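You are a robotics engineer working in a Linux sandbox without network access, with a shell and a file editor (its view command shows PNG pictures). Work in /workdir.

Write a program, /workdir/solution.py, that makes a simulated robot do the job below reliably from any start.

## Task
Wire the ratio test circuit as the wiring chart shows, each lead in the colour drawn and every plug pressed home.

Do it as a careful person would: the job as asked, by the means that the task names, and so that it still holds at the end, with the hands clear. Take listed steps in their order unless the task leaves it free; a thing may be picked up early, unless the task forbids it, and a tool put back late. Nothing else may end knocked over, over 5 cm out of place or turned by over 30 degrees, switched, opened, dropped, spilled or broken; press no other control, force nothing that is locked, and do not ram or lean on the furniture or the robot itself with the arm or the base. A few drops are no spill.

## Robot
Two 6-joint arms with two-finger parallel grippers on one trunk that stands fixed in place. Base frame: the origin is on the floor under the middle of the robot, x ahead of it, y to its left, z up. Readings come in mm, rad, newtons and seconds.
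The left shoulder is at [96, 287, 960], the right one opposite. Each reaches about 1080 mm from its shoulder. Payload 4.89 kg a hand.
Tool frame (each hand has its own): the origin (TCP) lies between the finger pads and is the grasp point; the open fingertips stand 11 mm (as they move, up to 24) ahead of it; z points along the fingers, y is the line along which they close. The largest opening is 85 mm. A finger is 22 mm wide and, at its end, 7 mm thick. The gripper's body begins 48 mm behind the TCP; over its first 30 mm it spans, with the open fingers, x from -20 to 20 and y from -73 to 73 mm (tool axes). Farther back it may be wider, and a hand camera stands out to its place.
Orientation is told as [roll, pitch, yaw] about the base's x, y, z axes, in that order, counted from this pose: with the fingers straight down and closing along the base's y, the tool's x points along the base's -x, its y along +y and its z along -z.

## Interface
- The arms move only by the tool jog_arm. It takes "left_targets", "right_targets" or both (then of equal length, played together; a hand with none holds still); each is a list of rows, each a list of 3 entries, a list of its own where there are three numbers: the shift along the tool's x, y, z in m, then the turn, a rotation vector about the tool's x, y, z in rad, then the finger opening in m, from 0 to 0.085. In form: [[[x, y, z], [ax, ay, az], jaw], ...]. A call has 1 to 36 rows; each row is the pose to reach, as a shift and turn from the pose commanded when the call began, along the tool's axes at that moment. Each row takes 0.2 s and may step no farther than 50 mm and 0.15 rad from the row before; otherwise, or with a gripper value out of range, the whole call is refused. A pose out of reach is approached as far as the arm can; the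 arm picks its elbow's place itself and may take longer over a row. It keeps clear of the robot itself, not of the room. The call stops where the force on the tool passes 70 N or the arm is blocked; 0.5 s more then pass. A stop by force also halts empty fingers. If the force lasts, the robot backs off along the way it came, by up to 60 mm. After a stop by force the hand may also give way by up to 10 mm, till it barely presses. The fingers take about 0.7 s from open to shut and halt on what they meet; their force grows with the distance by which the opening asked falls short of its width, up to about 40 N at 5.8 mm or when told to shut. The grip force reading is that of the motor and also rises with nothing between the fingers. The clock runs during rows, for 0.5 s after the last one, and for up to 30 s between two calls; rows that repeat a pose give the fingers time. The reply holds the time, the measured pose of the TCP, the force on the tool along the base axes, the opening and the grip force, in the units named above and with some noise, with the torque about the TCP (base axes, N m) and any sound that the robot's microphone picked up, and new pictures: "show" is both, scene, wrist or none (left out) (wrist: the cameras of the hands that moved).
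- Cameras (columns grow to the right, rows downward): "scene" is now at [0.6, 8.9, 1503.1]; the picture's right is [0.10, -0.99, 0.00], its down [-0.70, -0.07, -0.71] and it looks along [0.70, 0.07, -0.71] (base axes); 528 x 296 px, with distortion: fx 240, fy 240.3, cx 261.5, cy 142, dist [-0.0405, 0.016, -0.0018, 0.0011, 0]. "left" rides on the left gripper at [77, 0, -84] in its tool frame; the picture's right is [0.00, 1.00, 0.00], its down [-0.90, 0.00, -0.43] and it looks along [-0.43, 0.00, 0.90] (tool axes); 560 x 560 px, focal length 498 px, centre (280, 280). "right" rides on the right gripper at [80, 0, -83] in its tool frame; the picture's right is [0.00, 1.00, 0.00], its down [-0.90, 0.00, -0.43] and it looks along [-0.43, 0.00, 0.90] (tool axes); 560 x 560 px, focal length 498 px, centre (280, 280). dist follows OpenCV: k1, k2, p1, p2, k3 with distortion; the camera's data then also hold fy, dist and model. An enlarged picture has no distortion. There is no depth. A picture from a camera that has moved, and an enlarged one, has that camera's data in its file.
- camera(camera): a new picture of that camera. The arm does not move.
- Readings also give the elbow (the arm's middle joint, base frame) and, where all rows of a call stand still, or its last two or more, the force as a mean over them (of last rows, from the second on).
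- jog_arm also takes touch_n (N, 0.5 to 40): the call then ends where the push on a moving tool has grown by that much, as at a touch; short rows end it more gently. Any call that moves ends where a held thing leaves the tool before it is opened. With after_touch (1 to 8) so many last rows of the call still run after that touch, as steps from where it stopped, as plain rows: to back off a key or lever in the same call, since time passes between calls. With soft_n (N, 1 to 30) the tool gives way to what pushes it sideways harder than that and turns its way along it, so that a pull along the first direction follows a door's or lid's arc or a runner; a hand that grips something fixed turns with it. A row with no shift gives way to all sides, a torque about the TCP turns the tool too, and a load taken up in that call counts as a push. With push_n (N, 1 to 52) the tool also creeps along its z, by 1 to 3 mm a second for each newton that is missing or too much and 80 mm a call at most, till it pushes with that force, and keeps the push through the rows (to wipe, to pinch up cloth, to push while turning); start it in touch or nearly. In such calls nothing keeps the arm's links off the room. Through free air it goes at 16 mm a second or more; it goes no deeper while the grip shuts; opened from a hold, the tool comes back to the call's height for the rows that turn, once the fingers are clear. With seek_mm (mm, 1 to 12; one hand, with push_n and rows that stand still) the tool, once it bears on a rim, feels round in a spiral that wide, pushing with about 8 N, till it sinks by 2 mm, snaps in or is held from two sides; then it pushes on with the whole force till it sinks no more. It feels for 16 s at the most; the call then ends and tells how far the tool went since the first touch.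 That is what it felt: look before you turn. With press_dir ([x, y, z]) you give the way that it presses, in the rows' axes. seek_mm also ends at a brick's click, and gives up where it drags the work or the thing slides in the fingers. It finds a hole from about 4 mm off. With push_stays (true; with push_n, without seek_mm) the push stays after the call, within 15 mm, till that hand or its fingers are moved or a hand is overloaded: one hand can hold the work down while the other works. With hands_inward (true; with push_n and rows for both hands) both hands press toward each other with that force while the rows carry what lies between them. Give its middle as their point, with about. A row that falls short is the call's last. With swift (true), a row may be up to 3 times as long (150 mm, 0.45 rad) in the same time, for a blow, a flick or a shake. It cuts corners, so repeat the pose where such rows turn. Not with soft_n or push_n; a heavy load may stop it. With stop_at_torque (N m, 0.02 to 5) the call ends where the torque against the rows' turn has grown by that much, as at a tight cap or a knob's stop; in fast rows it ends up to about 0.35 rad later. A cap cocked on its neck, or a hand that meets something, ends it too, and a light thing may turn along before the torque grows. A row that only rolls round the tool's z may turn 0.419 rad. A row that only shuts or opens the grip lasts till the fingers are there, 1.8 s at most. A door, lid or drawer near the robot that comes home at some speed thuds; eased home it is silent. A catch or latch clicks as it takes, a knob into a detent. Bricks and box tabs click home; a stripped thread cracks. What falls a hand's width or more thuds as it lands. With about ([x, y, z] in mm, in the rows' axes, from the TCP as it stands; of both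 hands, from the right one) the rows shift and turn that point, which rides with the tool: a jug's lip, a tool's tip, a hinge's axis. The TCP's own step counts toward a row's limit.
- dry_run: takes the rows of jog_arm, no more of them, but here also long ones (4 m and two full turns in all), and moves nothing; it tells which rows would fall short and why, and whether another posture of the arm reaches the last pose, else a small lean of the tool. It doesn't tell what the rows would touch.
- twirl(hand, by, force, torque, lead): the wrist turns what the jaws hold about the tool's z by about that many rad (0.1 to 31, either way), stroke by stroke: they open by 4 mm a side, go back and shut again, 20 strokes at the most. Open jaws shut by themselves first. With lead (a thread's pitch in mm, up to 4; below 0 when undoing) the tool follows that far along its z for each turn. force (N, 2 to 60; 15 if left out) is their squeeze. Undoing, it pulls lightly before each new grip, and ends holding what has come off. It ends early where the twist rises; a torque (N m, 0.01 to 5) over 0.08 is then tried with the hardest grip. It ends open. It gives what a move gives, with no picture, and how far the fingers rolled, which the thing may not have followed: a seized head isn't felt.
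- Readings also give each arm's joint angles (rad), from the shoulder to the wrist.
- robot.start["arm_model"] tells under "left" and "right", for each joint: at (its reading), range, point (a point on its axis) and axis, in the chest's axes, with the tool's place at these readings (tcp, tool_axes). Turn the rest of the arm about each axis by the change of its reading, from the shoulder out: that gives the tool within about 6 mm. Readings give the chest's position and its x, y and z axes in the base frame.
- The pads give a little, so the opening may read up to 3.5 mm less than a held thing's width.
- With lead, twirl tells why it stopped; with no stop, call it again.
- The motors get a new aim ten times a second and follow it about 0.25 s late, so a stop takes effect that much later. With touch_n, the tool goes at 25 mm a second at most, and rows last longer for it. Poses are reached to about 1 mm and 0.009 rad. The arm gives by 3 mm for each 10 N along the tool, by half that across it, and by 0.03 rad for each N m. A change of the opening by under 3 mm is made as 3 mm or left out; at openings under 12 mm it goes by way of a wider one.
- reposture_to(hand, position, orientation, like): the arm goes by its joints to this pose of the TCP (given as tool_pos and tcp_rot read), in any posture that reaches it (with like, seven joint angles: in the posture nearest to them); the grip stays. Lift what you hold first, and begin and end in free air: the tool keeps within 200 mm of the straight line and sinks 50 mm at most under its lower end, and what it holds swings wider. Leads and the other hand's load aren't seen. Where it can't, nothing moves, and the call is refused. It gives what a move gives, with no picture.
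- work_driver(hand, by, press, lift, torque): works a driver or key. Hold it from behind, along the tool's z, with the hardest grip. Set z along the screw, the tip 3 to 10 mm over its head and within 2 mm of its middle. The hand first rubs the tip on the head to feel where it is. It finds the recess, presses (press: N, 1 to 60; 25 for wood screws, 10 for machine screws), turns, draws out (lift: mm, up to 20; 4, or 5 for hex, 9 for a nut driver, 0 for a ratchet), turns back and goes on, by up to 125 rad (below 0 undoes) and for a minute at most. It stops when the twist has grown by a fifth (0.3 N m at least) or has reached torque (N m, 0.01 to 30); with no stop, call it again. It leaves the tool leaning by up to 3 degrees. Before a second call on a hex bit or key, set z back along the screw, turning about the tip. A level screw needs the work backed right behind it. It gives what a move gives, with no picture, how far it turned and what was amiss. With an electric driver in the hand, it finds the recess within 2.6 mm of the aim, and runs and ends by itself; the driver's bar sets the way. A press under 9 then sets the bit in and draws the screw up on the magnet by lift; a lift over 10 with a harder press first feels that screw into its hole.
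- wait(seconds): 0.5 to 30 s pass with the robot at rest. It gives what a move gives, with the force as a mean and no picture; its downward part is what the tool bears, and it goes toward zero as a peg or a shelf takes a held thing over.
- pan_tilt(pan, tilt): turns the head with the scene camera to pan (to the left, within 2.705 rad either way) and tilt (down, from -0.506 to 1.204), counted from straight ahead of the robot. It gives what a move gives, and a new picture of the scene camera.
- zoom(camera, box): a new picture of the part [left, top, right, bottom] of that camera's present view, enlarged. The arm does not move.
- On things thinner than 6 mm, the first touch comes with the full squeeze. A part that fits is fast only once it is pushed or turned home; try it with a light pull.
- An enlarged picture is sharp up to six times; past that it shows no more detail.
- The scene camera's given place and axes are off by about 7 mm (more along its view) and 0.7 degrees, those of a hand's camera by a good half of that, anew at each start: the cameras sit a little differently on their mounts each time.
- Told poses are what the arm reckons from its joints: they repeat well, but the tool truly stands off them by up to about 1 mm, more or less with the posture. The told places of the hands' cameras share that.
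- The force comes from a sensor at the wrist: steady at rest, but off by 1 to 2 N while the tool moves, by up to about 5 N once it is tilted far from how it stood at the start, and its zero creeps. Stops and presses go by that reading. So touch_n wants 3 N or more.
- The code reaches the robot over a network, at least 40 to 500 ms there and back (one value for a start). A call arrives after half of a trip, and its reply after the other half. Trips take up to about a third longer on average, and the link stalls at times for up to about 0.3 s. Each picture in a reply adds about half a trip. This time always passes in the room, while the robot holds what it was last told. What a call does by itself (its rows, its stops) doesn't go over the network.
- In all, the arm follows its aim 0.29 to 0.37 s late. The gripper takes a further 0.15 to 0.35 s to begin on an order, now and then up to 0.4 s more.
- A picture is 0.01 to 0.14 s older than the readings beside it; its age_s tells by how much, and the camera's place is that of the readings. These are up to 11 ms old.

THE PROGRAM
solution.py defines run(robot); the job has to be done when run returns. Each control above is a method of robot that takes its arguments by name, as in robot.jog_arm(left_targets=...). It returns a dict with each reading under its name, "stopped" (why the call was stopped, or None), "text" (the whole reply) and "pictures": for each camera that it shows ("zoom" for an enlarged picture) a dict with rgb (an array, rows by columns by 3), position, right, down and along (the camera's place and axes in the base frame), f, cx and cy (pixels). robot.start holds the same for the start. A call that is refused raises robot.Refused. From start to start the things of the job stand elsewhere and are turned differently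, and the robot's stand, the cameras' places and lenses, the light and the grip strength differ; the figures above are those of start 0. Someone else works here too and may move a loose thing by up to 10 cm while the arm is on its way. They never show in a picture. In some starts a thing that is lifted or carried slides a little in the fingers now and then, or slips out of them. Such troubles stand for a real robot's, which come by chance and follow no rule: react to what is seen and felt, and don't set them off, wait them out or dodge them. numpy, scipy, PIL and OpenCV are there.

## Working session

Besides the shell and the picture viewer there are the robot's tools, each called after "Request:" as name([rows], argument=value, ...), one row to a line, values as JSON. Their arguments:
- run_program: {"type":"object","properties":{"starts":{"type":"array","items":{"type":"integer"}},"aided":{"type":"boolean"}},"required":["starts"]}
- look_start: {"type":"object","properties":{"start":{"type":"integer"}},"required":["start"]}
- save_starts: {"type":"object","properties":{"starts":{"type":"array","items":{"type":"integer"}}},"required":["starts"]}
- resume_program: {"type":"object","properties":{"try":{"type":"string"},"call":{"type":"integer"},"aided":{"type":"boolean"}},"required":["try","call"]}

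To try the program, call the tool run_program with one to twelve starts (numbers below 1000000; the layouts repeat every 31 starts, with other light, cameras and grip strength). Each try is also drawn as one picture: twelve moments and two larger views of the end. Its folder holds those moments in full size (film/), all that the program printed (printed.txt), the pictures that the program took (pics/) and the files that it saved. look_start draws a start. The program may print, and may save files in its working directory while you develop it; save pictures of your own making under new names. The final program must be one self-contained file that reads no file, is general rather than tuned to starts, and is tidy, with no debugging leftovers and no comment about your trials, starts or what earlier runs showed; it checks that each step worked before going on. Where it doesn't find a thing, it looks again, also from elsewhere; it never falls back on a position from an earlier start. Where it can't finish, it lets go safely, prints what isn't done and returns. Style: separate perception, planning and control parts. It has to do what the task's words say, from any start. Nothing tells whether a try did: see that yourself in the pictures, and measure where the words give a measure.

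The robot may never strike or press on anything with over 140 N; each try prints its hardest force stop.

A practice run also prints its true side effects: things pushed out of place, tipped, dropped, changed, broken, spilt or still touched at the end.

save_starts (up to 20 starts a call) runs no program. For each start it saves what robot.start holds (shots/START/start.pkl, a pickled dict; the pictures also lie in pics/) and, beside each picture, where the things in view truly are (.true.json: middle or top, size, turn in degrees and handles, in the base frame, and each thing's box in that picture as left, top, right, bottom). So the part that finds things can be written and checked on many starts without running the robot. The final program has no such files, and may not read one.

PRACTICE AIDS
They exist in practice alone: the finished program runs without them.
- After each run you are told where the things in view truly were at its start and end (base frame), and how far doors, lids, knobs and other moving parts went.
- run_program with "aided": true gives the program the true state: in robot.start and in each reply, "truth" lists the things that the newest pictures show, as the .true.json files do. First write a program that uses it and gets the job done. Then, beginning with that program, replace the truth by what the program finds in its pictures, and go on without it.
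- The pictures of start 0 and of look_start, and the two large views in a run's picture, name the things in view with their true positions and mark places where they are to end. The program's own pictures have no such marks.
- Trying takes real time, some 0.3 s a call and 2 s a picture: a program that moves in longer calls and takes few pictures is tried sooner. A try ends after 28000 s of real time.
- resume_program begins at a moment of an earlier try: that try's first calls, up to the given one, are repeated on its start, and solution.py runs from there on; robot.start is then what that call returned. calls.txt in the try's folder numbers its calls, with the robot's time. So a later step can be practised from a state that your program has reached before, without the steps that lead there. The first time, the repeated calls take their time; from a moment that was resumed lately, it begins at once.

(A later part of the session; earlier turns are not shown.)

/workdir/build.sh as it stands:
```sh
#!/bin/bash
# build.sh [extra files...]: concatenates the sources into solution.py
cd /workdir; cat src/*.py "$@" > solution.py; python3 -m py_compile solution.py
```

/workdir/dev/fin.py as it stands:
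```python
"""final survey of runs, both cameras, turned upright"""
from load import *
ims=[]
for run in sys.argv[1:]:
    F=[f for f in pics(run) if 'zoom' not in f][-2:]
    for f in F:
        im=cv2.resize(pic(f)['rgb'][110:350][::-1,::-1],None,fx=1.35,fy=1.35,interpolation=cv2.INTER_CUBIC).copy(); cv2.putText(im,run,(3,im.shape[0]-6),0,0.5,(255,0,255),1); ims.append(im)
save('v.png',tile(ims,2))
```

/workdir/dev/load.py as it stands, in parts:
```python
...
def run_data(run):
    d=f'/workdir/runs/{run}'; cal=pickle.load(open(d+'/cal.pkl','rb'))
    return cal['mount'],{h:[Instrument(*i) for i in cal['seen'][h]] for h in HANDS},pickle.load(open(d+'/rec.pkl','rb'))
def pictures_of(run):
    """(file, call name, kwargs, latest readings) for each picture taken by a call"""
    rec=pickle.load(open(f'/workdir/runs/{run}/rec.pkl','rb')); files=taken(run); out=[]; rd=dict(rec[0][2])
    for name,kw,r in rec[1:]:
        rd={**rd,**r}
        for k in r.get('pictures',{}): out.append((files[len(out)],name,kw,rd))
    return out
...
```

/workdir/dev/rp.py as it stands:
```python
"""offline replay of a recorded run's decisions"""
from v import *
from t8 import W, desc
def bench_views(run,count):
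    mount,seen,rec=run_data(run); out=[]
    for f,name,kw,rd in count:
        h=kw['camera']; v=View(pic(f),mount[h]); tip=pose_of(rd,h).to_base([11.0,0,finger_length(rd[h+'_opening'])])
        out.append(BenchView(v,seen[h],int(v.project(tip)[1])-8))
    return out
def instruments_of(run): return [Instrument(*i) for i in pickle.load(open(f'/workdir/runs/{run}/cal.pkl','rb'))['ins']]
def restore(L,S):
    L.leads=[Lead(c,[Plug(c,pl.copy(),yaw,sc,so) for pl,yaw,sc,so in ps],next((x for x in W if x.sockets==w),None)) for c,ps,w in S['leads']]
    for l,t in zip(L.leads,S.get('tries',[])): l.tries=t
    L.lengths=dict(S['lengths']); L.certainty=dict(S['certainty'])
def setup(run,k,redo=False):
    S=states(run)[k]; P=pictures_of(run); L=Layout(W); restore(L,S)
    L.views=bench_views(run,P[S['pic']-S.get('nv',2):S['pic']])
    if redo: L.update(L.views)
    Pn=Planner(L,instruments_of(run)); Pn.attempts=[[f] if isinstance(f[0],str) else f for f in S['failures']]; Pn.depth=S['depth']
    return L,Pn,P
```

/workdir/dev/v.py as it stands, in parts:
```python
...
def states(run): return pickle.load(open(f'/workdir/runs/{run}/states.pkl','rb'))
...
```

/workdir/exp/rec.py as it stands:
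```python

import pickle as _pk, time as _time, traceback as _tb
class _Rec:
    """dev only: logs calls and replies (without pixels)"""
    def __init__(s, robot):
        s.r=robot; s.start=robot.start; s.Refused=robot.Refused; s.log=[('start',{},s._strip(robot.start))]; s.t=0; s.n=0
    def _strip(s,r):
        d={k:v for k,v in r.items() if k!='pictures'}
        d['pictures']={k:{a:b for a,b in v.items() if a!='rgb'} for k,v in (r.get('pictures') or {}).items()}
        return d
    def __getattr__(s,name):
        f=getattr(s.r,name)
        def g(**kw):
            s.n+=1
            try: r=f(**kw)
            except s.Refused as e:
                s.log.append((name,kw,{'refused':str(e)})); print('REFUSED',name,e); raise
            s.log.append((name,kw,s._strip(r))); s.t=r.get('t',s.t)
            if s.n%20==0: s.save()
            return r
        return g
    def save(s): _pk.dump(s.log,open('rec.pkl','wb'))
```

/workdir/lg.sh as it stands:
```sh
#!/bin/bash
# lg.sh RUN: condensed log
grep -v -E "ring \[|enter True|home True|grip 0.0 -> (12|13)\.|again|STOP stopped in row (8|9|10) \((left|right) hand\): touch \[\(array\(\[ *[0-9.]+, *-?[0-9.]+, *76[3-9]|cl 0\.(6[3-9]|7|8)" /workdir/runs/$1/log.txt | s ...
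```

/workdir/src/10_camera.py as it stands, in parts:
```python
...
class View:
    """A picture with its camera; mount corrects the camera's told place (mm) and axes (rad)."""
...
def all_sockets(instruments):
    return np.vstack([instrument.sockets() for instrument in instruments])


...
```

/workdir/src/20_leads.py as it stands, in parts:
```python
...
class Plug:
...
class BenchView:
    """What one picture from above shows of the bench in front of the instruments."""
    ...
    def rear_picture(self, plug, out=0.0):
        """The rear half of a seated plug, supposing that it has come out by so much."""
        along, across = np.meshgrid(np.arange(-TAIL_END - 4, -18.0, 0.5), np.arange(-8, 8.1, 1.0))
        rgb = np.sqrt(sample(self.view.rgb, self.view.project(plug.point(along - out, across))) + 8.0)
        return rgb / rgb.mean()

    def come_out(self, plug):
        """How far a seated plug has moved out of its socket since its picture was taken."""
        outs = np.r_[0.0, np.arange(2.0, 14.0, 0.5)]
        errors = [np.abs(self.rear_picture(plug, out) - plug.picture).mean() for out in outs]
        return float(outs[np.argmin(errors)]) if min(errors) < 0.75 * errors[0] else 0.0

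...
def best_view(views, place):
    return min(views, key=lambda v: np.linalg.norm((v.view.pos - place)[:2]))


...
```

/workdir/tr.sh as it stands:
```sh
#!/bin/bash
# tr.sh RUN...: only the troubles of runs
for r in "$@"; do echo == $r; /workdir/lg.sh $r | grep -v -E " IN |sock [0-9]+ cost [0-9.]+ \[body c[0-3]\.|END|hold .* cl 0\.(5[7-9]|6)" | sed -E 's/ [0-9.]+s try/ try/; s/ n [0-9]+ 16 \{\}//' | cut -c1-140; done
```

```bash
cd /workdir; cmp solution.py runs/019_start30/solution.py && echo same; cat src/*.py | cmp - solution.py && echo built; for r in runs/018_start2[05] runs/019_*; do echo $r $(ls $r/pics 2>/dev/null | wc -l) $(ls $r); done; cp solution.py tmp/solution_11of11.py; cp -r src src_v14; grep -v -E "jog_arm$|camera$|zoom$" runs/019_start27/calls.txt | cut -c1-200 | head -30
```

```text
same
built
runs/018_start20 0 calls.txt film.png printed.txt solution.py
runs/018_start25 0 calls.txt film.png printed.txt solution.py
runs/019_start26 0 calls.txt film.png printed.txt solution.py
runs/019_start27 0 calls.txt film.png printed.txt solution.py
runs/019_start28 0 calls.txt film.png printed.txt solution.py
runs/019_start29 0 calls.txt film.png printed.txt solution.py
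runs/019_start30 0 calls.txt film.png printed.txt solution.py
```

```bash
cd /workdir; cat > exp/proud.py <<'E'

_co=BenchView.come_out
def _come_out(s,plug):
    r=_co(s,plug)
    if r:
        e=[np.abs(s.rear_picture(plug,o)-plug.picture).mean() for o in (0.0,r)]
        print(f'PROUD seated in {plug.socket} {r} errors {e[0]:.3f} {e[1]:.3f}')
    return r
BenchView.come_out=_come_out
E
./build.sh exp/rec.py exp/proud.py exp/wrap.py && echo ok
```

```text
ok
```

Request:
run_program(starts=[27,28,30])

```text
start 27: the program ran to its end; ended at 1000 s after 440 calls; force stops 0; side effects: none; picture: runs/020_start27/film.png
truly, at the start (base frame, mm): red patch lead middle [786.0, 337.0, 743.0]; red test plug middle [818.0, 220.0, 746.0], turned -175.0 degrees; red test plug middle [774.0, 216.0, 746.0], turned -175.0 degrees; black patch lead middle [610.0, 320.0, 743.0]; black test plug middle [662.0, 157.0, 746.0], turned -170.0 degrees; black test plug middle [618.0, 149.0, 746.0], turned -170.0 degrees; red patch lead middle [720.0, -232.0, 743.0]; red test plug middle [697.0, -113.0, 746.0], turned 0.0 degrees; red test plug middle [741.0, -113.0, 746.0], turned 0.0 degrees; blue patch lead middle [745.0, 97.0, 743.0]; blue test plug middle [767.0, -22.0, 746.0], turned 180.0 degrees; blue test plug middle [723.0, -22.0, 746.0], turned 180.0 degrees; blue patch lead middle [720.0, 343.0, 743.0]; blue test plug middle [733.0, 223.0, 746.0], turned 175.0 degrees; blue test plug middle [689.0, 226.0, 746.0], turned 175.0 degrees; yellow patch lead middle [837.0, -276.0, 743.0]
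truly, at the end (base frame, mm): red patch lead middle [772.0, 315.0, 763.0]; red test plug middle [858.0, 210.0, 780.0], turned -90.0 degrees; red test plug middle [858.0, 420.0, 780.0], turned -90.0 degrees; black patch lead middle [750.0, 111.0, 761.0]; black test plug middle [858.0, -80.0, 780.0], turned -90.0 degrees; black test plug middle [858.0, 300.0, 780.0], turned -90.0 degrees; red patch lead middle [754.0, -96.0, 761.0]; red test plug middle [858.0, 10.0, 780.0], turned -90.0 degrees; blue patch lead middle [783.0, 223.0, 774.0]; blue test plug middle [858.0, 340.0, 780.0], turned -90.0 degrees; blue test plug middle [858.0, 130.0, 780.0], turned -90.0 degrees; blue patch lead middle [809.0, 301.0, 762.0]; blue test plug middle [858.0, 170.0, 780.0], turned -90.0 degrees; blue test plug middle [858.0, 380.0, 780.0], turned -90.0 degrees; yellow patch lead middle [756.0, -228.0, 761.0]; yellow test plug middle [858.0, -290.0, 780.0], turned -90.0 degrees
20 steps 0 remarks; []

start 28: the program ran to its end; ended at 1342 s after 621 calls; force stops 0; side effects: none; picture: runs/020_start28/film.png
truly, at the start (base frame, mm): red patch lead middle [817.0, 296.0, 743.0]; red test plug middle [834.0, 176.0, 746.0], turned 177.0 degrees; red test plug middle [790.0, 178.0, 746.0], turned 177.0 degrees; black patch lead middle [652.0, 84.0, 744.0]; black test plug middle [716.0, -66.0, 746.0], turned 166.0 degrees; black test plug middle [673.0, -55.0, 746.0], turned 166.0 degrees; red patch lead middle [768.0, -342.0, 755.0]; red test plug middle [712.0, -237.0, 746.0], turned 20.0 degrees; red test plug middle [749.0, -224.0, 746.0], turned 18.0 degrees; blue patch lead middle [787.0, -47.0, 743.0]; blue test plug middle [828.0, -160.0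, 746.0], turned -169.0 degrees; blue test plug middle [785.0, -169.0, 746.0], turned -169.0 degrees; blue patch lead middle [701.0, 223.0, 743.0]; blue test plug middle [749.0, 112.0, 746.0], turned -167.0 degrees; blue test plug middle [707.0, 103.0, 746.0], turned -167.0 degrees; yellow patch lead middle [804.0, -370.0, 755.0]
truly, at the end (base frame, mm): red patch lead middle [773.0, 216.0, 762.0]; red test plug middle [858.0, 110.0, 780.0], turned -90.0 degrees; red test plug middle [858.0, 320.0, 780.0], turned -90.0 degrees; black patch lead middle [757.0, -21.0, 772.0]; black test plug middle [858.0, 200.0, 780.0], turned -90.0 degrees; red patch lead middle [755.0, -185.0, 770.0]; red test plug middle [858.0, -90.0, 780.0], turned -90.0 degrees; red test plug middle [858.0, -300.0, 780.0], turned -90.0 degrees; blue patch lead middle [788.0, 143.0, 771.0]; blue test plug middle [858.0, 240.0, 780.0], turned -90.0 degrees; blue test plug middle [858.0, 30.0, 780.0], turned -90.0 degrees; blue patch lead middle [790.0, 178.0, 764.0]; blue test plug middle [858.0, 70.0, 780.0], turned -90.0 degrees; blue test plug middle [858.0, 280.0, 780.0], turned -90.0 degrees; yellow patch lead middle [773.0, -290.0, 770.0]; yellow test plug middle [858.0, -390.0, 780.0], turned -80.0 degrees
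34 steps 13 remarks; ['green plug: it is caught on something', 'green plug: it is caught on something']

start 30: the program ran to its end; ended at 1174 s after 483 calls; force stops 0; side effects: none; picture: runs/020_start30/film.png
truly, at the start (base frame, mm): red patch lead middle [795.0, 418.0, 743.0]; red test plug middle [826.0, 300.0, 746.0], turned -176.0 degrees; red test plug middle [782.0, 297.0, 746.0], turned -176.0 degrees; black patch lead middle [607.0, 393.0, 743.0]; black test plug middle [648.0, 227.0, 746.0], turned -174.0 degrees; black test plug middle [604.0, 222.0, 746.0], turned -174.0 degrees; red patch lead middle [733.0, -258.0, 744.0]; red test plug middle [705.0, -138.0, 746.0], turned 2.0 degrees; red test plug middle [750.0, -139.0, 746.0], turned 2.0 degrees; blue patch lead middle [757.0, 149.0, 743.0]; blue test plug middle [777.0, 29.0, 746.0], turned 179.0 degrees; blue test plug middle [733.0, 30.0, 746.0], turned 179.0 degrees; blue patch lead middle [706.0, 402.0, 743.0]; blue test plug middle [736.0, 284.0, 746.0], turned -177.0 degrees; blue test plug middle [692.0, 282.0, 746.0], turned -177.0 degrees; yellow patch lead middle [700.0, -185.0, 743.0]
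truly, at the end (base frame, mm): red patch lead middle [771.0, 366.0, 763.0]; red test plug middle [858.0, 260.0, 780.0], turned -90.0 degrees; red test plug middle [858.0, 470.0, 780.0], turned -90.0 degrees; black patch lead middle [773.0, 157.0, 767.0]; black test plug middle [858.0, -30.0, 780.0], turned -90.0 degrees; black test plug middle [858.0, 350.0, 780.0], turned -90.0 degrees; red patch lead middle [758.0, -63.0, 762.0]; red test plug middle [858.0, 60.0, 780.0], turned -90.0 degrees; blue patch lead middle [799.0, 251.0, 781.0]; blue test plug middle [858.0, 390.0, 780.0], turned -89.0 degrees; blue test plug middle [858.0, 180.0, 780.0], turned -90.0 degrees; blue patch lead middle [783.0, 351.0, 766.0]; blue test plug middle [858.0, 220.0, 780.0], turned -90.0 degrees; blue test plug middle [858.0, 430.0, 780.0], turned -90.0 degrees; yellow patch lead middle [755.0, -176.0, 763.0]; yellow test plug middle [858.0, -240.0, 780.0], turned -90.0 degrees
23 steps 2 remarks; ['yellow plug: there is no room for the fingers', 'yellow plug: it is caught on something']
```

```bash
cd /workdir; ./build.sh; cmp solution.py tmp/solution_11of11.py && echo restored; ls runs | tail -3
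```

```text
restored
020_start27
020_start28
020_start30
```

```bash
cd /workdir; grep -c PROUD runs/020*/log.txt; ./tr.sh 020_start27 020_start28 020_start30 | grep -v "STOP\|grip 0.0"; cd dev; python3 fin.py 020_start27 020_start28 020_start30
```

```text
runs/020_start27/log.txt:0
runs/020_start28/log.txt:0
runs/020_start30/log.txt:0
== 020_start27
[121 p44] STEP 3 blue@[673. 123.] left shift [18. 18.] tw 0 cost 12.9 [body c2.2 x-9 o18 t0 y-99 z26] try 0
[316 p85] STEP 13 yellow@[729. 291.] left shift [-25. 0.] tw -40 cost 12.7 [end c3.0 x13 o22 t0 y159 z26] try 0
[330 p88] STEP 14 yellow@[744. 272.] left sock 7 cost 11.7 [body c5.6 x-18 o20 t10 y154 z31] try 1
[350 p92] STEP 15 yellow@[723. 294.] left shift [-39. -39.] tw -40 cost 12.5 [body c2.1 x-30 o22 t0 y128 z26] try 0
[364 p95] STEP 16 yellow@[726. 287.] left shift [-18. -18.] tw 0 cost 9.5 [body c0.8 x-9 o22 t0 y72 z26] try 1
== 020_start28
[122 p44] STEP 3 blue@[730. -14.] left shift [ 0. 100.] tw 0 cost 16.2 [cord c1.6 x-117 arc80 o16 t4 y-64 z25] try 0
[137 p47] STEP 4 blue@[710. 30.] left shift [18. 68.] tw 0 cost 13.8 [body c3.5 x-30 o18 t0 y-72 z26] try 1
[160 p52] hold [-21.3 -0.1 27.1] tilt 10.0 cl 0.56 exp [-20.7 0. 26. ]
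[202 p60] enter False [-16.7 1.1 2.7]
[217 p64] >> yellow plug: there is no room for the fingers
[220 p66] STEP 9 yellow@[ 813. -261.] right sock 14 cost 12.1 [body c11.5 x-18 o19 t10 r-12 y87 z30] try 1
[222 p67] >> yellow plug: there is no room for the fingers
[225 p69] STEP 10 yellow@[ 813. -261.] right shift [-22. 12.] tw 0 cost 15.4 [body c3.7 x-9 o18 t0 r-15 y86 z28] try 2
[259 p76] STEP 12 yellow@[ 837. -267.] right shift [-40. 0.] tw 0 cost 14.7 [rake c1.7 x-59 arc20 o0 t14 y0 z27] try 0
[393 p103] STEP 19 black@[ 776. -150.] right shift [-39. 10.] tw 0 cost 38.2 [cord c1.3 x-63 arc69 o16 t4 y46 z25 sl45] try 0
[409 p106] STEP 20 black@[ 770. -181.] right shift [-49. 49.] tw -80 cost 21.0 [body c9.0 x-23 o18 t0 y14 z29 sl22] try 1
[414 p107] >> black plug: the fingers did not get down beside it
[421 p111] STEP 21 black@[ 835. -180.] right shift [-75. 130.] tw 0 cost 16.4 [cord c0.7 x-139 arc100 o16 t4 y11 z25] try 2 n 13 15 {}
[431 p112] >> black plug: it is caught on something
[440 p116] STEP 22 black@[ 753. -186.] right shift [-35. 61.] tw 40 cost 17.1 [body c6.3 x-9 o18 t0 y-152 z29 sl17] try 3
[445 p117] >> black plug: the fingers did not get down beside it
[452 p121] STEP 23 black@[ 757. -185.] right shift [-35. 61.] tw 0 cost 19.1 [cord c2.8 x-68 arc31 o16 t22 y-1 z27] try 4
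[462 p122] >> black plug: it is caught on something
[468 p124] STEP 24 black@[ 752. -186.] right shift [-35. 61.] tw 0 cost 25.8 [cord c9.6 x-61 arc20 o12 t22 y5 z27] try 5
[476 p125] >> black plug: the fingers shut to 0.3 mm
[483 p129] STEP 25 black@[ 739. -190.] right shift [-35. 61.] tw 0 cost 28.3 [cord c10.8 x-91 arc50 o16 t22 y-4 z27] try 6
[485 p130] >> black plug: there is no room for the fingers
[491 p134] STEP 26 black@[ 752. -206.] right shift [-22. 82.] tw 0 cost 14.4 [cord c1.8 x-54 arc20 o16 t4 y57 z25] try 7 n 13 15 {}
[493 p135] >> black plug: its cord does not lie where it seemed to
[499 p139] STEP 27 black@[ 753. -185.] right shift [-22. 82.] tw 40 cost 20.1 [body c9.0 x-23 o18 t0 y29 z29 sl16] try 8
[509 p140] >> black plug: it is caught on something
[515 p142] STEP 28 black@[ 726. -230.] left sock 3 cost 11.1 [body c4.2 x-18 o24 t10 y-36 z27] try 9
[520 p143] >> black plug: the fingers did not get down beside it
[524 p145] STEP 29 black@[ 725. -231.] right shift [24. 6.] tw 0 cost 14.4 [body c4.4 x-2 o22 t0 y-36 z26] try 10
[588 p157] >> green plug: it is caught on something
[592 p157] >> green plug: it is caught on something
== 020_start30
[287 p78] STEP 11 red@[721. -55.] right shift [ 0. 55.] tw 0 cost 12.4 [end c3.0 x13 o22 t0 y67 z25] try 0
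[323 p86] >> yellow plug: there is no room for the fingers
[326 p88] STEP 14 yellow@[688. -69.] right shift [-22. 82.] tw 0 cost 12.2 [body c2.1 x-30 o22 t0 y85 z25] try 1
[360 p95] STEP 16 yellow@[732. -78.] right shift [28. 28.] tw 0 cost 11.7 [body c2.1 x-2 o22 t0 y85 z25] try 0
[374 p98] STEP 17 yellow@[ 766. -103.] right shift [-61. -35.] tw 0 cost 11.8 [body c2.0 x-2 o22 t0 y77 z25] try 1
[384 p99] >> yellow plug: it is caught on something
[394 p101] STEP 18 yellow@[ 723. -131.] right shift [-28. -48.] tw 0 cost 13.8 [cord c2.0 x-60 arc20 o16 t4 y-86 z24 sl36] try 2
[428 p108] STEP 20 green@[636. -72.] right shift [24. 6.] tw 0 cost 11.9 [end c3.0 x13 o22 t0 y90 z25] try 0
```

View /workdir/tmp/v.png

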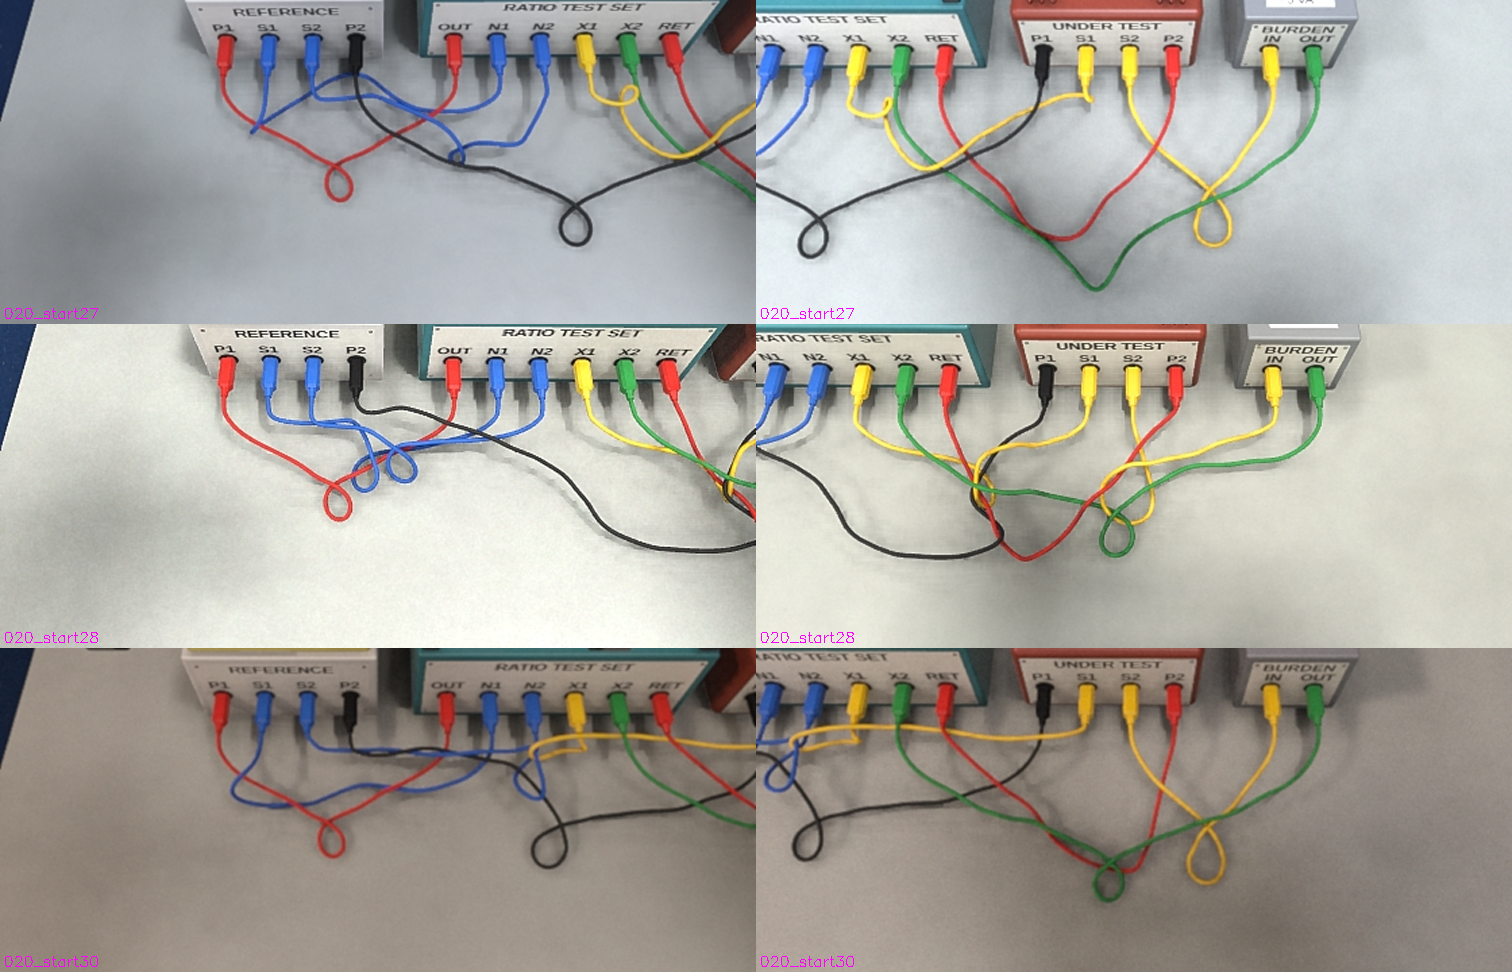

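```bash
cd /workdir; python3 - <<'E'
L=[l.split() for l in open('runs/019_start27/calls.txt')]
print(' '.join(f"{l[0]}{l[3][0]}"+('!'+' '.join(l[4:])[:30] if len(l)>4 else '') for l in L if l[3]!='jog_arm' and int(l[0])<240))
E
cat dev/mkresume.py
```

```text
2c 3c 5c 6z 8c 10c 12c 14c 16c 18c 20c 22c 24c 26c 28c 30c 32c 34c 36c 38c 40c 42c 44c 46c 48c 50c 52c 54c 56c 58c 60c 61c 63c 70z 80c 81c 83c 90z 100c 101c 103c 110z 119c 120c 122c 133c 134c 136c 143z 153c 154c 156c 163z 173c 174c 176c 183z 193c 194c 201c 202c 209c 210c 217c 218c 225c 226c 228c 235z
"""mkresume.py RUN STEP: writes exp/resume.py, which starts from that step's state; prints the call to resume at"""
import pickle,base64,sys,zlib
run,k=sys.argv[1],int(sys.argv[2])
S=pickle.load(open(f'/workdir/runs/{run}/states.pkl','rb'))[k]; C=pickle.load(open(f'/workdir/runs/{run}/cal.pkl','rb'))
blob=base64.b64encode(zlib.compress(pickle.dumps((S,C),protocol=2))).decode()
open('/workdir/exp/resume.py','w').write(f'''
import base64 as _b64, zlib as _zl, pickle as _pk0
_S,_C=_pk0.loads(_zl.decompress(_b64.b64decode("{blob}")))
_W=[Wire(c,k) for c,k in (('red',(0,4)),('blue',(1,5)),('blue',(2,6)),('black',(3,10)),('yellow',(7,11)),('red',(9,13)),('yellow',(12,14)),('green',(8,15)))]
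def _cal(s):
    s.arms.mount=_C['mount']; s.seen_by={{h:[Instrument(*i) for i in _C['seen'][h]] for h in HANDS}}; s.instruments=[Instrument(*i) for i in _C['ins']]
Lookout.find_instruments=lambda s: None
Lookout.read_chart=lambda s: _W
Lookout.calibrate=_cal
_pi=Planner.__init__
def _pinit(s,L,ins):
    _pi(s,L,ins); s.depth=_S['depth']
    L.leads=[Lead(c,[Plug(c,pl.copy(),yaw,sc,so) for pl,yaw,sc,so in ps],next((x for x in _W if x.sockets==w),None)) for c,ps,w in _S['leads']]
    L.lengths=dict(_S['lengths']); L.certainty=dict(_S['certainty'])
Planner.__init__=_pinit
''')
print('call',S['n'])
```

```bash
cd /workdir; cat > exp/peek.py <<'E'

def run(robot):
    r=robot.camera(camera="left")
    for t in r.get("truth",[]) if isinstance(r.get("truth"),list) else [r.get("truth")]:
        if 'blue test plug' in str(t)[:200]: print(str(t)[:160])
    robot.camera(camera="right")
    robot.zoom(camera="left",box=[110,220,430,340])
E
./build.sh exp/peek.py && echo ok
```

```text
ok
```

Request:
resume_program(try="019_start27", call=174, aided=true)

```text
start 27: the program ran to its end; ended at 370 s after 3 calls; force stops 0; side effects: none; picture: runs/021_start27/film.png
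truly, at the start (base frame, mm): red patch lead middle [786.0, 337.0, 743.0]; red test plug middle [818.0, 220.0, 746.0], turned -175.0 degrees; red test plug middle [774.0, 216.0, 746.0], turned -175.0 degrees; black patch lead middle [610.0, 320.0, 743.0]; black test plug middle [662.0, 157.0, 746.0], turned -170.0 degrees; black test plug middle [618.0, 149.0, 746.0], turned -170.0 degrees; red patch lead middle [720.0, -232.0, 743.0]; red test plug middle [697.0, -113.0, 746.0], turned 0.0 degrees; red test plug middle [741.0, -113.0, 746.0], turned 0.0 degrees; blue patch lead middle [745.0, 97.0, 743.0]; blue test plug middle [767.0, -22.0, 746.0], turned 180.0 degrees; blue test plug middle [723.0, -22.0, 746.0], turned 180.0 degrees; blue patch lead middle [720.0, 343.0, 743.0]; blue test plug middle [733.0, 223.0, 746.0], turned 175.0 degrees; blue test plug middle [689.0, 226.0, 746.0], turned 175.0 degrees; yellow patch lead middle [837.0, -276.0, 743.0]
truly, at the end (base frame, mm): red patch lead middle [771.0, 316.0, 763.0]; red test plug middle [858.0, 210.0, 780.0], turned -90.0 degrees; red test plug middle [858.0, 420.0, 780.0], turned -90.0 degrees; black patch lead middle [610.0, 320.0, 743.0]; black test plug middle [660.0, 157.0, 746.0], turned -171.0 degrees; black test plug middle [618.0, 149.0, 746.0], turned -170.0 degrees; red patch lead middle [720.0, -232.0, 743.0]; red test plug middle [697.0, -113.0, 746.0], turned 0.0 degrees; red test plug middle [741.0, -113.0, 746.0], turned 0.0 degrees; blue patch lead middle [741.0, 150.0, 751.0]; blue test plug middle [756.0, 36.0, 746.0], turned -175.0 degrees; blue test plug middle [858.0, 130.0, 780.0], turned -90.0 degrees; blue patch lead middle [807.0, 300.0, 762.0]; blue test plug middle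 [858.0, 170.0, 780.0], turned -90.0 degrees; blue test plug middle [858.0, 380.0, 780.0], turned -90.0 degrees; yellow patch lead middle [837.0, -276.0, 743.0]
{'name': 'blue test plug', 'centre': [756.0, 36.0, 746.0], 'size': [13.0, 13.0, 50.0], 'yaw': -175.0, 'tilt': 90, 'foot_top_z': [740.0, 753.0]}
{'name': 'blue test plug', 'centre': [858.0, 130.0, 780.0], 'size': [13.0, 13.0, 50.0], 'yaw': -90.0, 'tilt': 90, 'foot_top_z': [773.0, 787.0]}
{'name': 'blue test plug', 'centre': [858.0, 170.0, 780.0], 'size': [13.0, 13.0, 50.0], 'yaw': -90.0, 'tilt': 90, 'foot_top_z': [773.0, 787.0]}
{'name': 'blue test plug', 'centre': [858.0, 380.0, 780.0], 'size': [13.0, 13.0, 50.0], 'yaw': -90.0, 'tilt': 90, 'foot_top_z': [773.0, 787.0]}
```

Request:
resume_program(try="019_start27", call=194, aided=true)

```text
start 27: the program ran to its end; ended at 427 s after 3 calls; force stops 0; side effects: none; picture: runs/022_start27/film.png
truly, at the start (base frame, mm): red patch lead middle [786.0, 337.0, 743.0]; red test plug middle [818.0, 220.0, 746.0], turned -175.0 degrees; red test plug middle [774.0, 216.0, 746.0], turned -175.0 degrees; black patch lead middle [610.0, 320.0, 743.0]; black test plug middle [662.0, 157.0, 746.0], turned -170.0 degrees; black test plug middle [618.0, 149.0, 746.0], turned -170.0 degrees; red patch lead middle [720.0, -232.0, 743.0]; red test plug middle [697.0, -113.0, 746.0], turned 0.0 degrees; red test plug middle [741.0, -113.0, 746.0], turned 0.0 degrees; blue patch lead middle [745.0, 97.0, 743.0]; blue test plug middle [767.0, -22.0, 746.0], turned 180.0 degrees; blue test plug middle [723.0, -22.0, 746.0], turned 180.0 degrees; blue patch lead middle [720.0, 343.0, 743.0]; blue test plug middle [733.0, 223.0, 746.0],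 turned 175.0 degrees; blue test plug middle [689.0, 226.0, 746.0], turned 175.0 degrees; yellow patch lead middle [837.0, -276.0, 743.0]
truly, at the end (base frame, mm): red patch lead middle [773.0, 317.0, 763.0]; red test plug middle [858.0, 210.0, 780.0], turned -90.0 degrees; red test plug middle [858.0, 420.0, 780.0], turned -90.0 degrees; black patch lead middle [610.0, 320.0, 743.0]; black test plug middle [661.0, 157.0, 746.0], turned -170.0 degrees; black test plug middle [618.0, 149.0, 746.0], turned -170.0 degrees; red patch lead middle [720.0, -232.0, 743.0]; red test plug middle [697.0, -113.0, 746.0], turned 0.0 degrees; red test plug middle [741.0, -113.0, 746.0], turned 0.0 degrees; blue patch lead middle [789.0, 244.0, 774.0]; blue test plug middle [858.0, 340.0, 780.0], turned -90.0 degrees; blue test plug middle [858.0, 130.0, 780.0], turned -91.0 degrees; blue patch lead middle [808.0, 301.0, 762.0]; blue test plug middle [858.0, 170.0, 780.0], turned -90.0 degrees; blue test plug middle [858.0, 380.0, 780.0], turned -90.0 degrees; yellow patch lead middle [837.0, -276.0, 743.0]
{'name': 'blue test plug', 'centre': [858.0, 340.0, 780.0], 'size': [13.0, 13.0, 50.0], 'yaw': -90.0, 'tilt': 90, 'foot_top_z': [773.0, 787.0]}
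{'name': 'blue test plug', 'centre': [858.0, 130.0, 780.0], 'size': [13.0, 13.0, 50.0], 'yaw': -91.0, 'tilt': 90, 'foot_top_z': [773.0, 787.0]}
{'name': 'blue test plug', 'centre': [858.0, 170.0, 780.0], 'size': [13.0, 13.0, 50.0], 'yaw': -90.0, 'tilt': 90, 'foot_top_z': [773.0, 787.0]}
{'name': 'blue test plug', 'centre': [858.0, 380.0, 780.0], 'size': [13.0, 13.0, 50.0], 'yaw': -90.0, 'tilt': 90, 'foot_top_z': [773.0, 787.0]}
```

```bash
cd /workdir; ./build.sh; cmp solution.py tmp/solution_11of11.py && echo restored; ls runs | tail -2; ls runs/021*/pics runs/022*/pics | tail -30
```

```text
restored
021_start27
022_start27
runs/021_start27/pics:
208_right.json
208_right.png
209_left.json
209_left.png
210_right.json
210_right.png
211_zoom.json
211_zoom.png

runs/022_start27/pics:
232_right.json
232_right.png
233_left.json
233_left.png
234_right.json
234_right.png
235_zoom.json
235_zoom.png
```

```bash
cd /workdir; python3 - <<'E'
import cv2,numpy as np
a=cv2.imread('runs/021_start27/pics/211_zoom.png'); b=cv2.imread('runs/022_start27/pics/235_zoom.png')
print(a.shape)
im=np.vstack([a[::-1,::-1],b[::-1,::-1]]); s=1300/im.shape[1]
cv2.imwrite('tmp/peek27.png',cv2.resize(im,None,fx=s,fy=s,interpolation=cv2.INTER_CUBIC))
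E
```

```text
(560, 560, 3)
```

View /workdir/tmp/peek27.png

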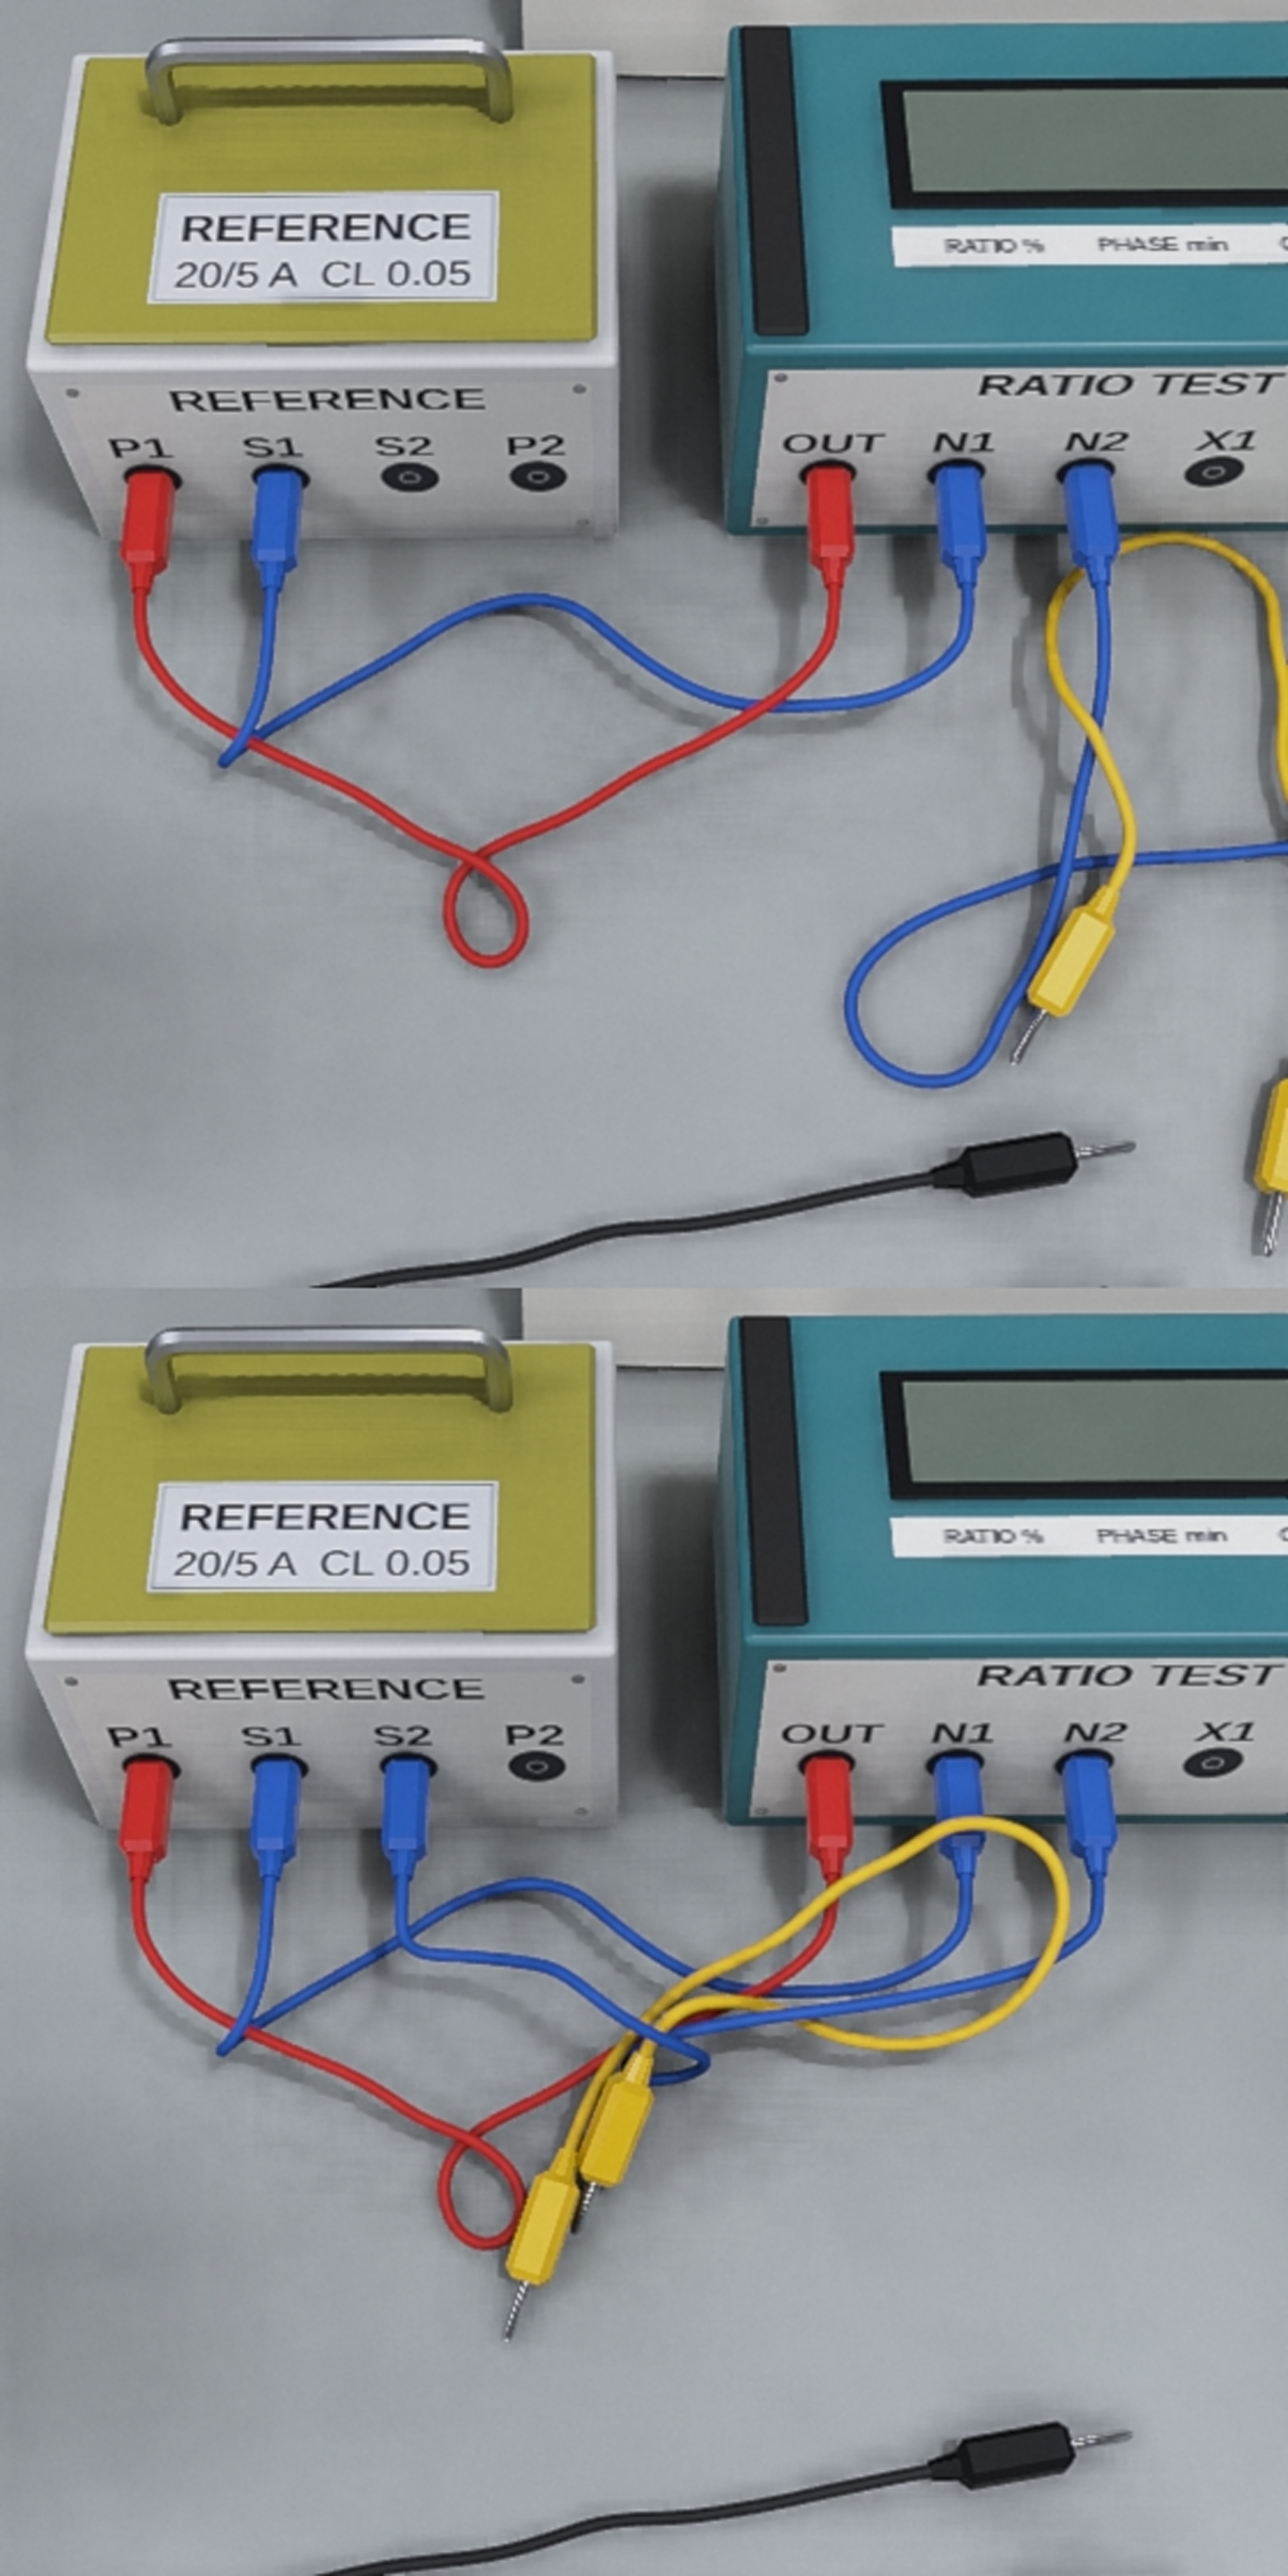

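```bash
cd /workdir/dev; cat > t26.py <<'E'
from rp import *
run='020_start27'; mount,seen,rec=run_data(run); so=all_sockets(instruments_of(run))
A,B=[BenchView(View(pic(f),mount['left']),seen['left'],350) for f in ('/workdir/runs/021_start27/pics/209_left.png','/workdir/runs/022_start27/pics/233_left.png')]
outs=np.r_[0.0,np.arange(2.0,14.0,0.5)]
def show(tag,V,p):
    D=[np.abs(V.rear_picture(p,o)-p.picture) for o in outs]; e=np.array([d.mean() for d in D])
    print(tag,'now',V.come_out(p),f'e0 {e[0]:.3f} min {e.min():.3f} at {outs[e.argmin()]}')
for k,c in ((0,'red'),(1,'blue'),(4,'red'),(5,'blue'),(6,'blue')):
    p=Plug(c,so[k],0.0,1,k); p.picture=A.rear_picture(p); show(f'{k} true0',B,p)
    for d in (2.5,6):
        p.picture=A.rear_picture(p,d); show(f'   shifted {d}',B,p)
print('unchanged plugs over whole runs')
for run in ('020_start27','020_start28','020_start30'):
    S=states(run); P=pictures_of(run); so=all_sockets(instruments_of(run)); ref={}; E=[]; T=[]
    for k,s in enumerate(S):
        V=bench_views(run,P[s['pic']-s.get('nv',2):][:2])
        for c,ps,w in s['leads']:
            for pl,yaw,sc,n in ps:
                if n is None: continue
                p=Plug(c,pl,yaw,sc,n); v=best_view(V,pl)
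                if n not in ref: ref[n]=(v.rear_picture(p),v.rear_picture(p,3.0)); continue
                E.append(np.abs(v.rear_picture(p)-ref[n][0]).mean()); T.append(np.abs(v.rear_picture(p)-ref[n][1]).mean())
    print(run,np.percentile(E,[50,90,97,100]).round(3).tolist(),'3mm off',np.percentile(T,[0,50,100]).round(3).tolist())
E
python3 t26.py
```

```text
0 true0 now 0.0 e0 0.014 min 0.014 at 0.0
   shifted 2.5 now 2.5 e0 0.038 min 0.014 at 2.5
   shifted 6 now 6.0 e0 0.072 min 0.015 at 6.0
1 true0 now 0.0 e0 0.014 min 0.014 at 0.0
   shifted 2.5 now 2.5 e0 0.037 min 0.014 at 2.5
   shifted 6 now 6.0 e0 0.062 min 0.014 at 6.0
4 true0 now 0.0 e0 0.042 min 0.042 at 0.0
   shifted 2.5 now 0.0 e0 0.069 min 0.052 at 2.0
   shifted 6 now 5.5 e0 0.102 min 0.065 at 5.5
5 true0 now 8.0 e0 0.135 min 0.083 at 8.0
   shifted 2.5 now 8.5 e0 0.137 min 0.067 at 8.5
   shifted 6 now 8.0 e0 0.144 min 0.048 at 8.0
6 true0 now 0.0 e0 0.036 min 0.036 at 0.0
   shifted 2.5 now 0.0 e0 0.040 min 0.035 at 2.0
   shifted 6 now 5.0 e0 0.058 min 0.037 at 5.0
unchanged plugs over whole runs
020_start27 [0.027, 0.043, 0.093, 0.142] 3mm off [0.029, 0.049, 0.135]
020_start28 [0.037, 0.052, 0.065, 0.082] 3mm off [0.028, 0.05, 0.102]
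020_start30 [0.023, 0.043, 0.054, 0.067] 3mm off [0.027, 0.047, 0.088]
```

```bash
cd /workdir/dev; python3 top.py 2 020_start28 13 15 17 18 19 22 26 28; ../lg.sh 020_start28 | grep STEP | sed -n 14,20p
```

```text
[272 p79] STEP 13 yellow@[ 787. -262.] right sock 12 cost 0.0 [body c0.0 x-18 o24 t10 y79 z27] 0.0s try 1 n 7 16 {}
[292 p83] STEP 14 red@[ 748. -240.] right sock 13 cost 0.1 [body c0.0 x-18 o24 t10 y88 z27] 0.1s try 0 n 8 16 {}
[312 p87] STEP 15 red@[ 712. -241.] right sock 9 cost 0.0 [body c0.0 x-18 o24 t10 y88 z27] 0.0s try 0 n 9 16 {}
[332 p91] STEP 16 yellow@[738. 19.] left sock 7 cost 0.4 [body c0.0 x-18 o24 t10 y104 z27] 0.1s try 0 n 10 16 {}
[352 p95] STEP 17 yellow@[707. 61.] right sock 11 cost 0.0 [body c0.0 x-18 o24 t10 y82 z27] 0.0s try 0 n 11 16 {}
[372 p99] STEP 18 black@[ 729. -131.] right sock 10 cost 25.0 [body c0.0 x-18 o24 t10 y-16 z27] 0.0s try 0 n 12 16 {}
[393 p103] STEP 19 black@[ 776. -150.] right shift [-39. 10.] tw 0 cost 38.2 [cord c1.3 x-63 arc69 o16 t4 y46 z25 sl45] 0.4s try 0 n 13 16 {}
```

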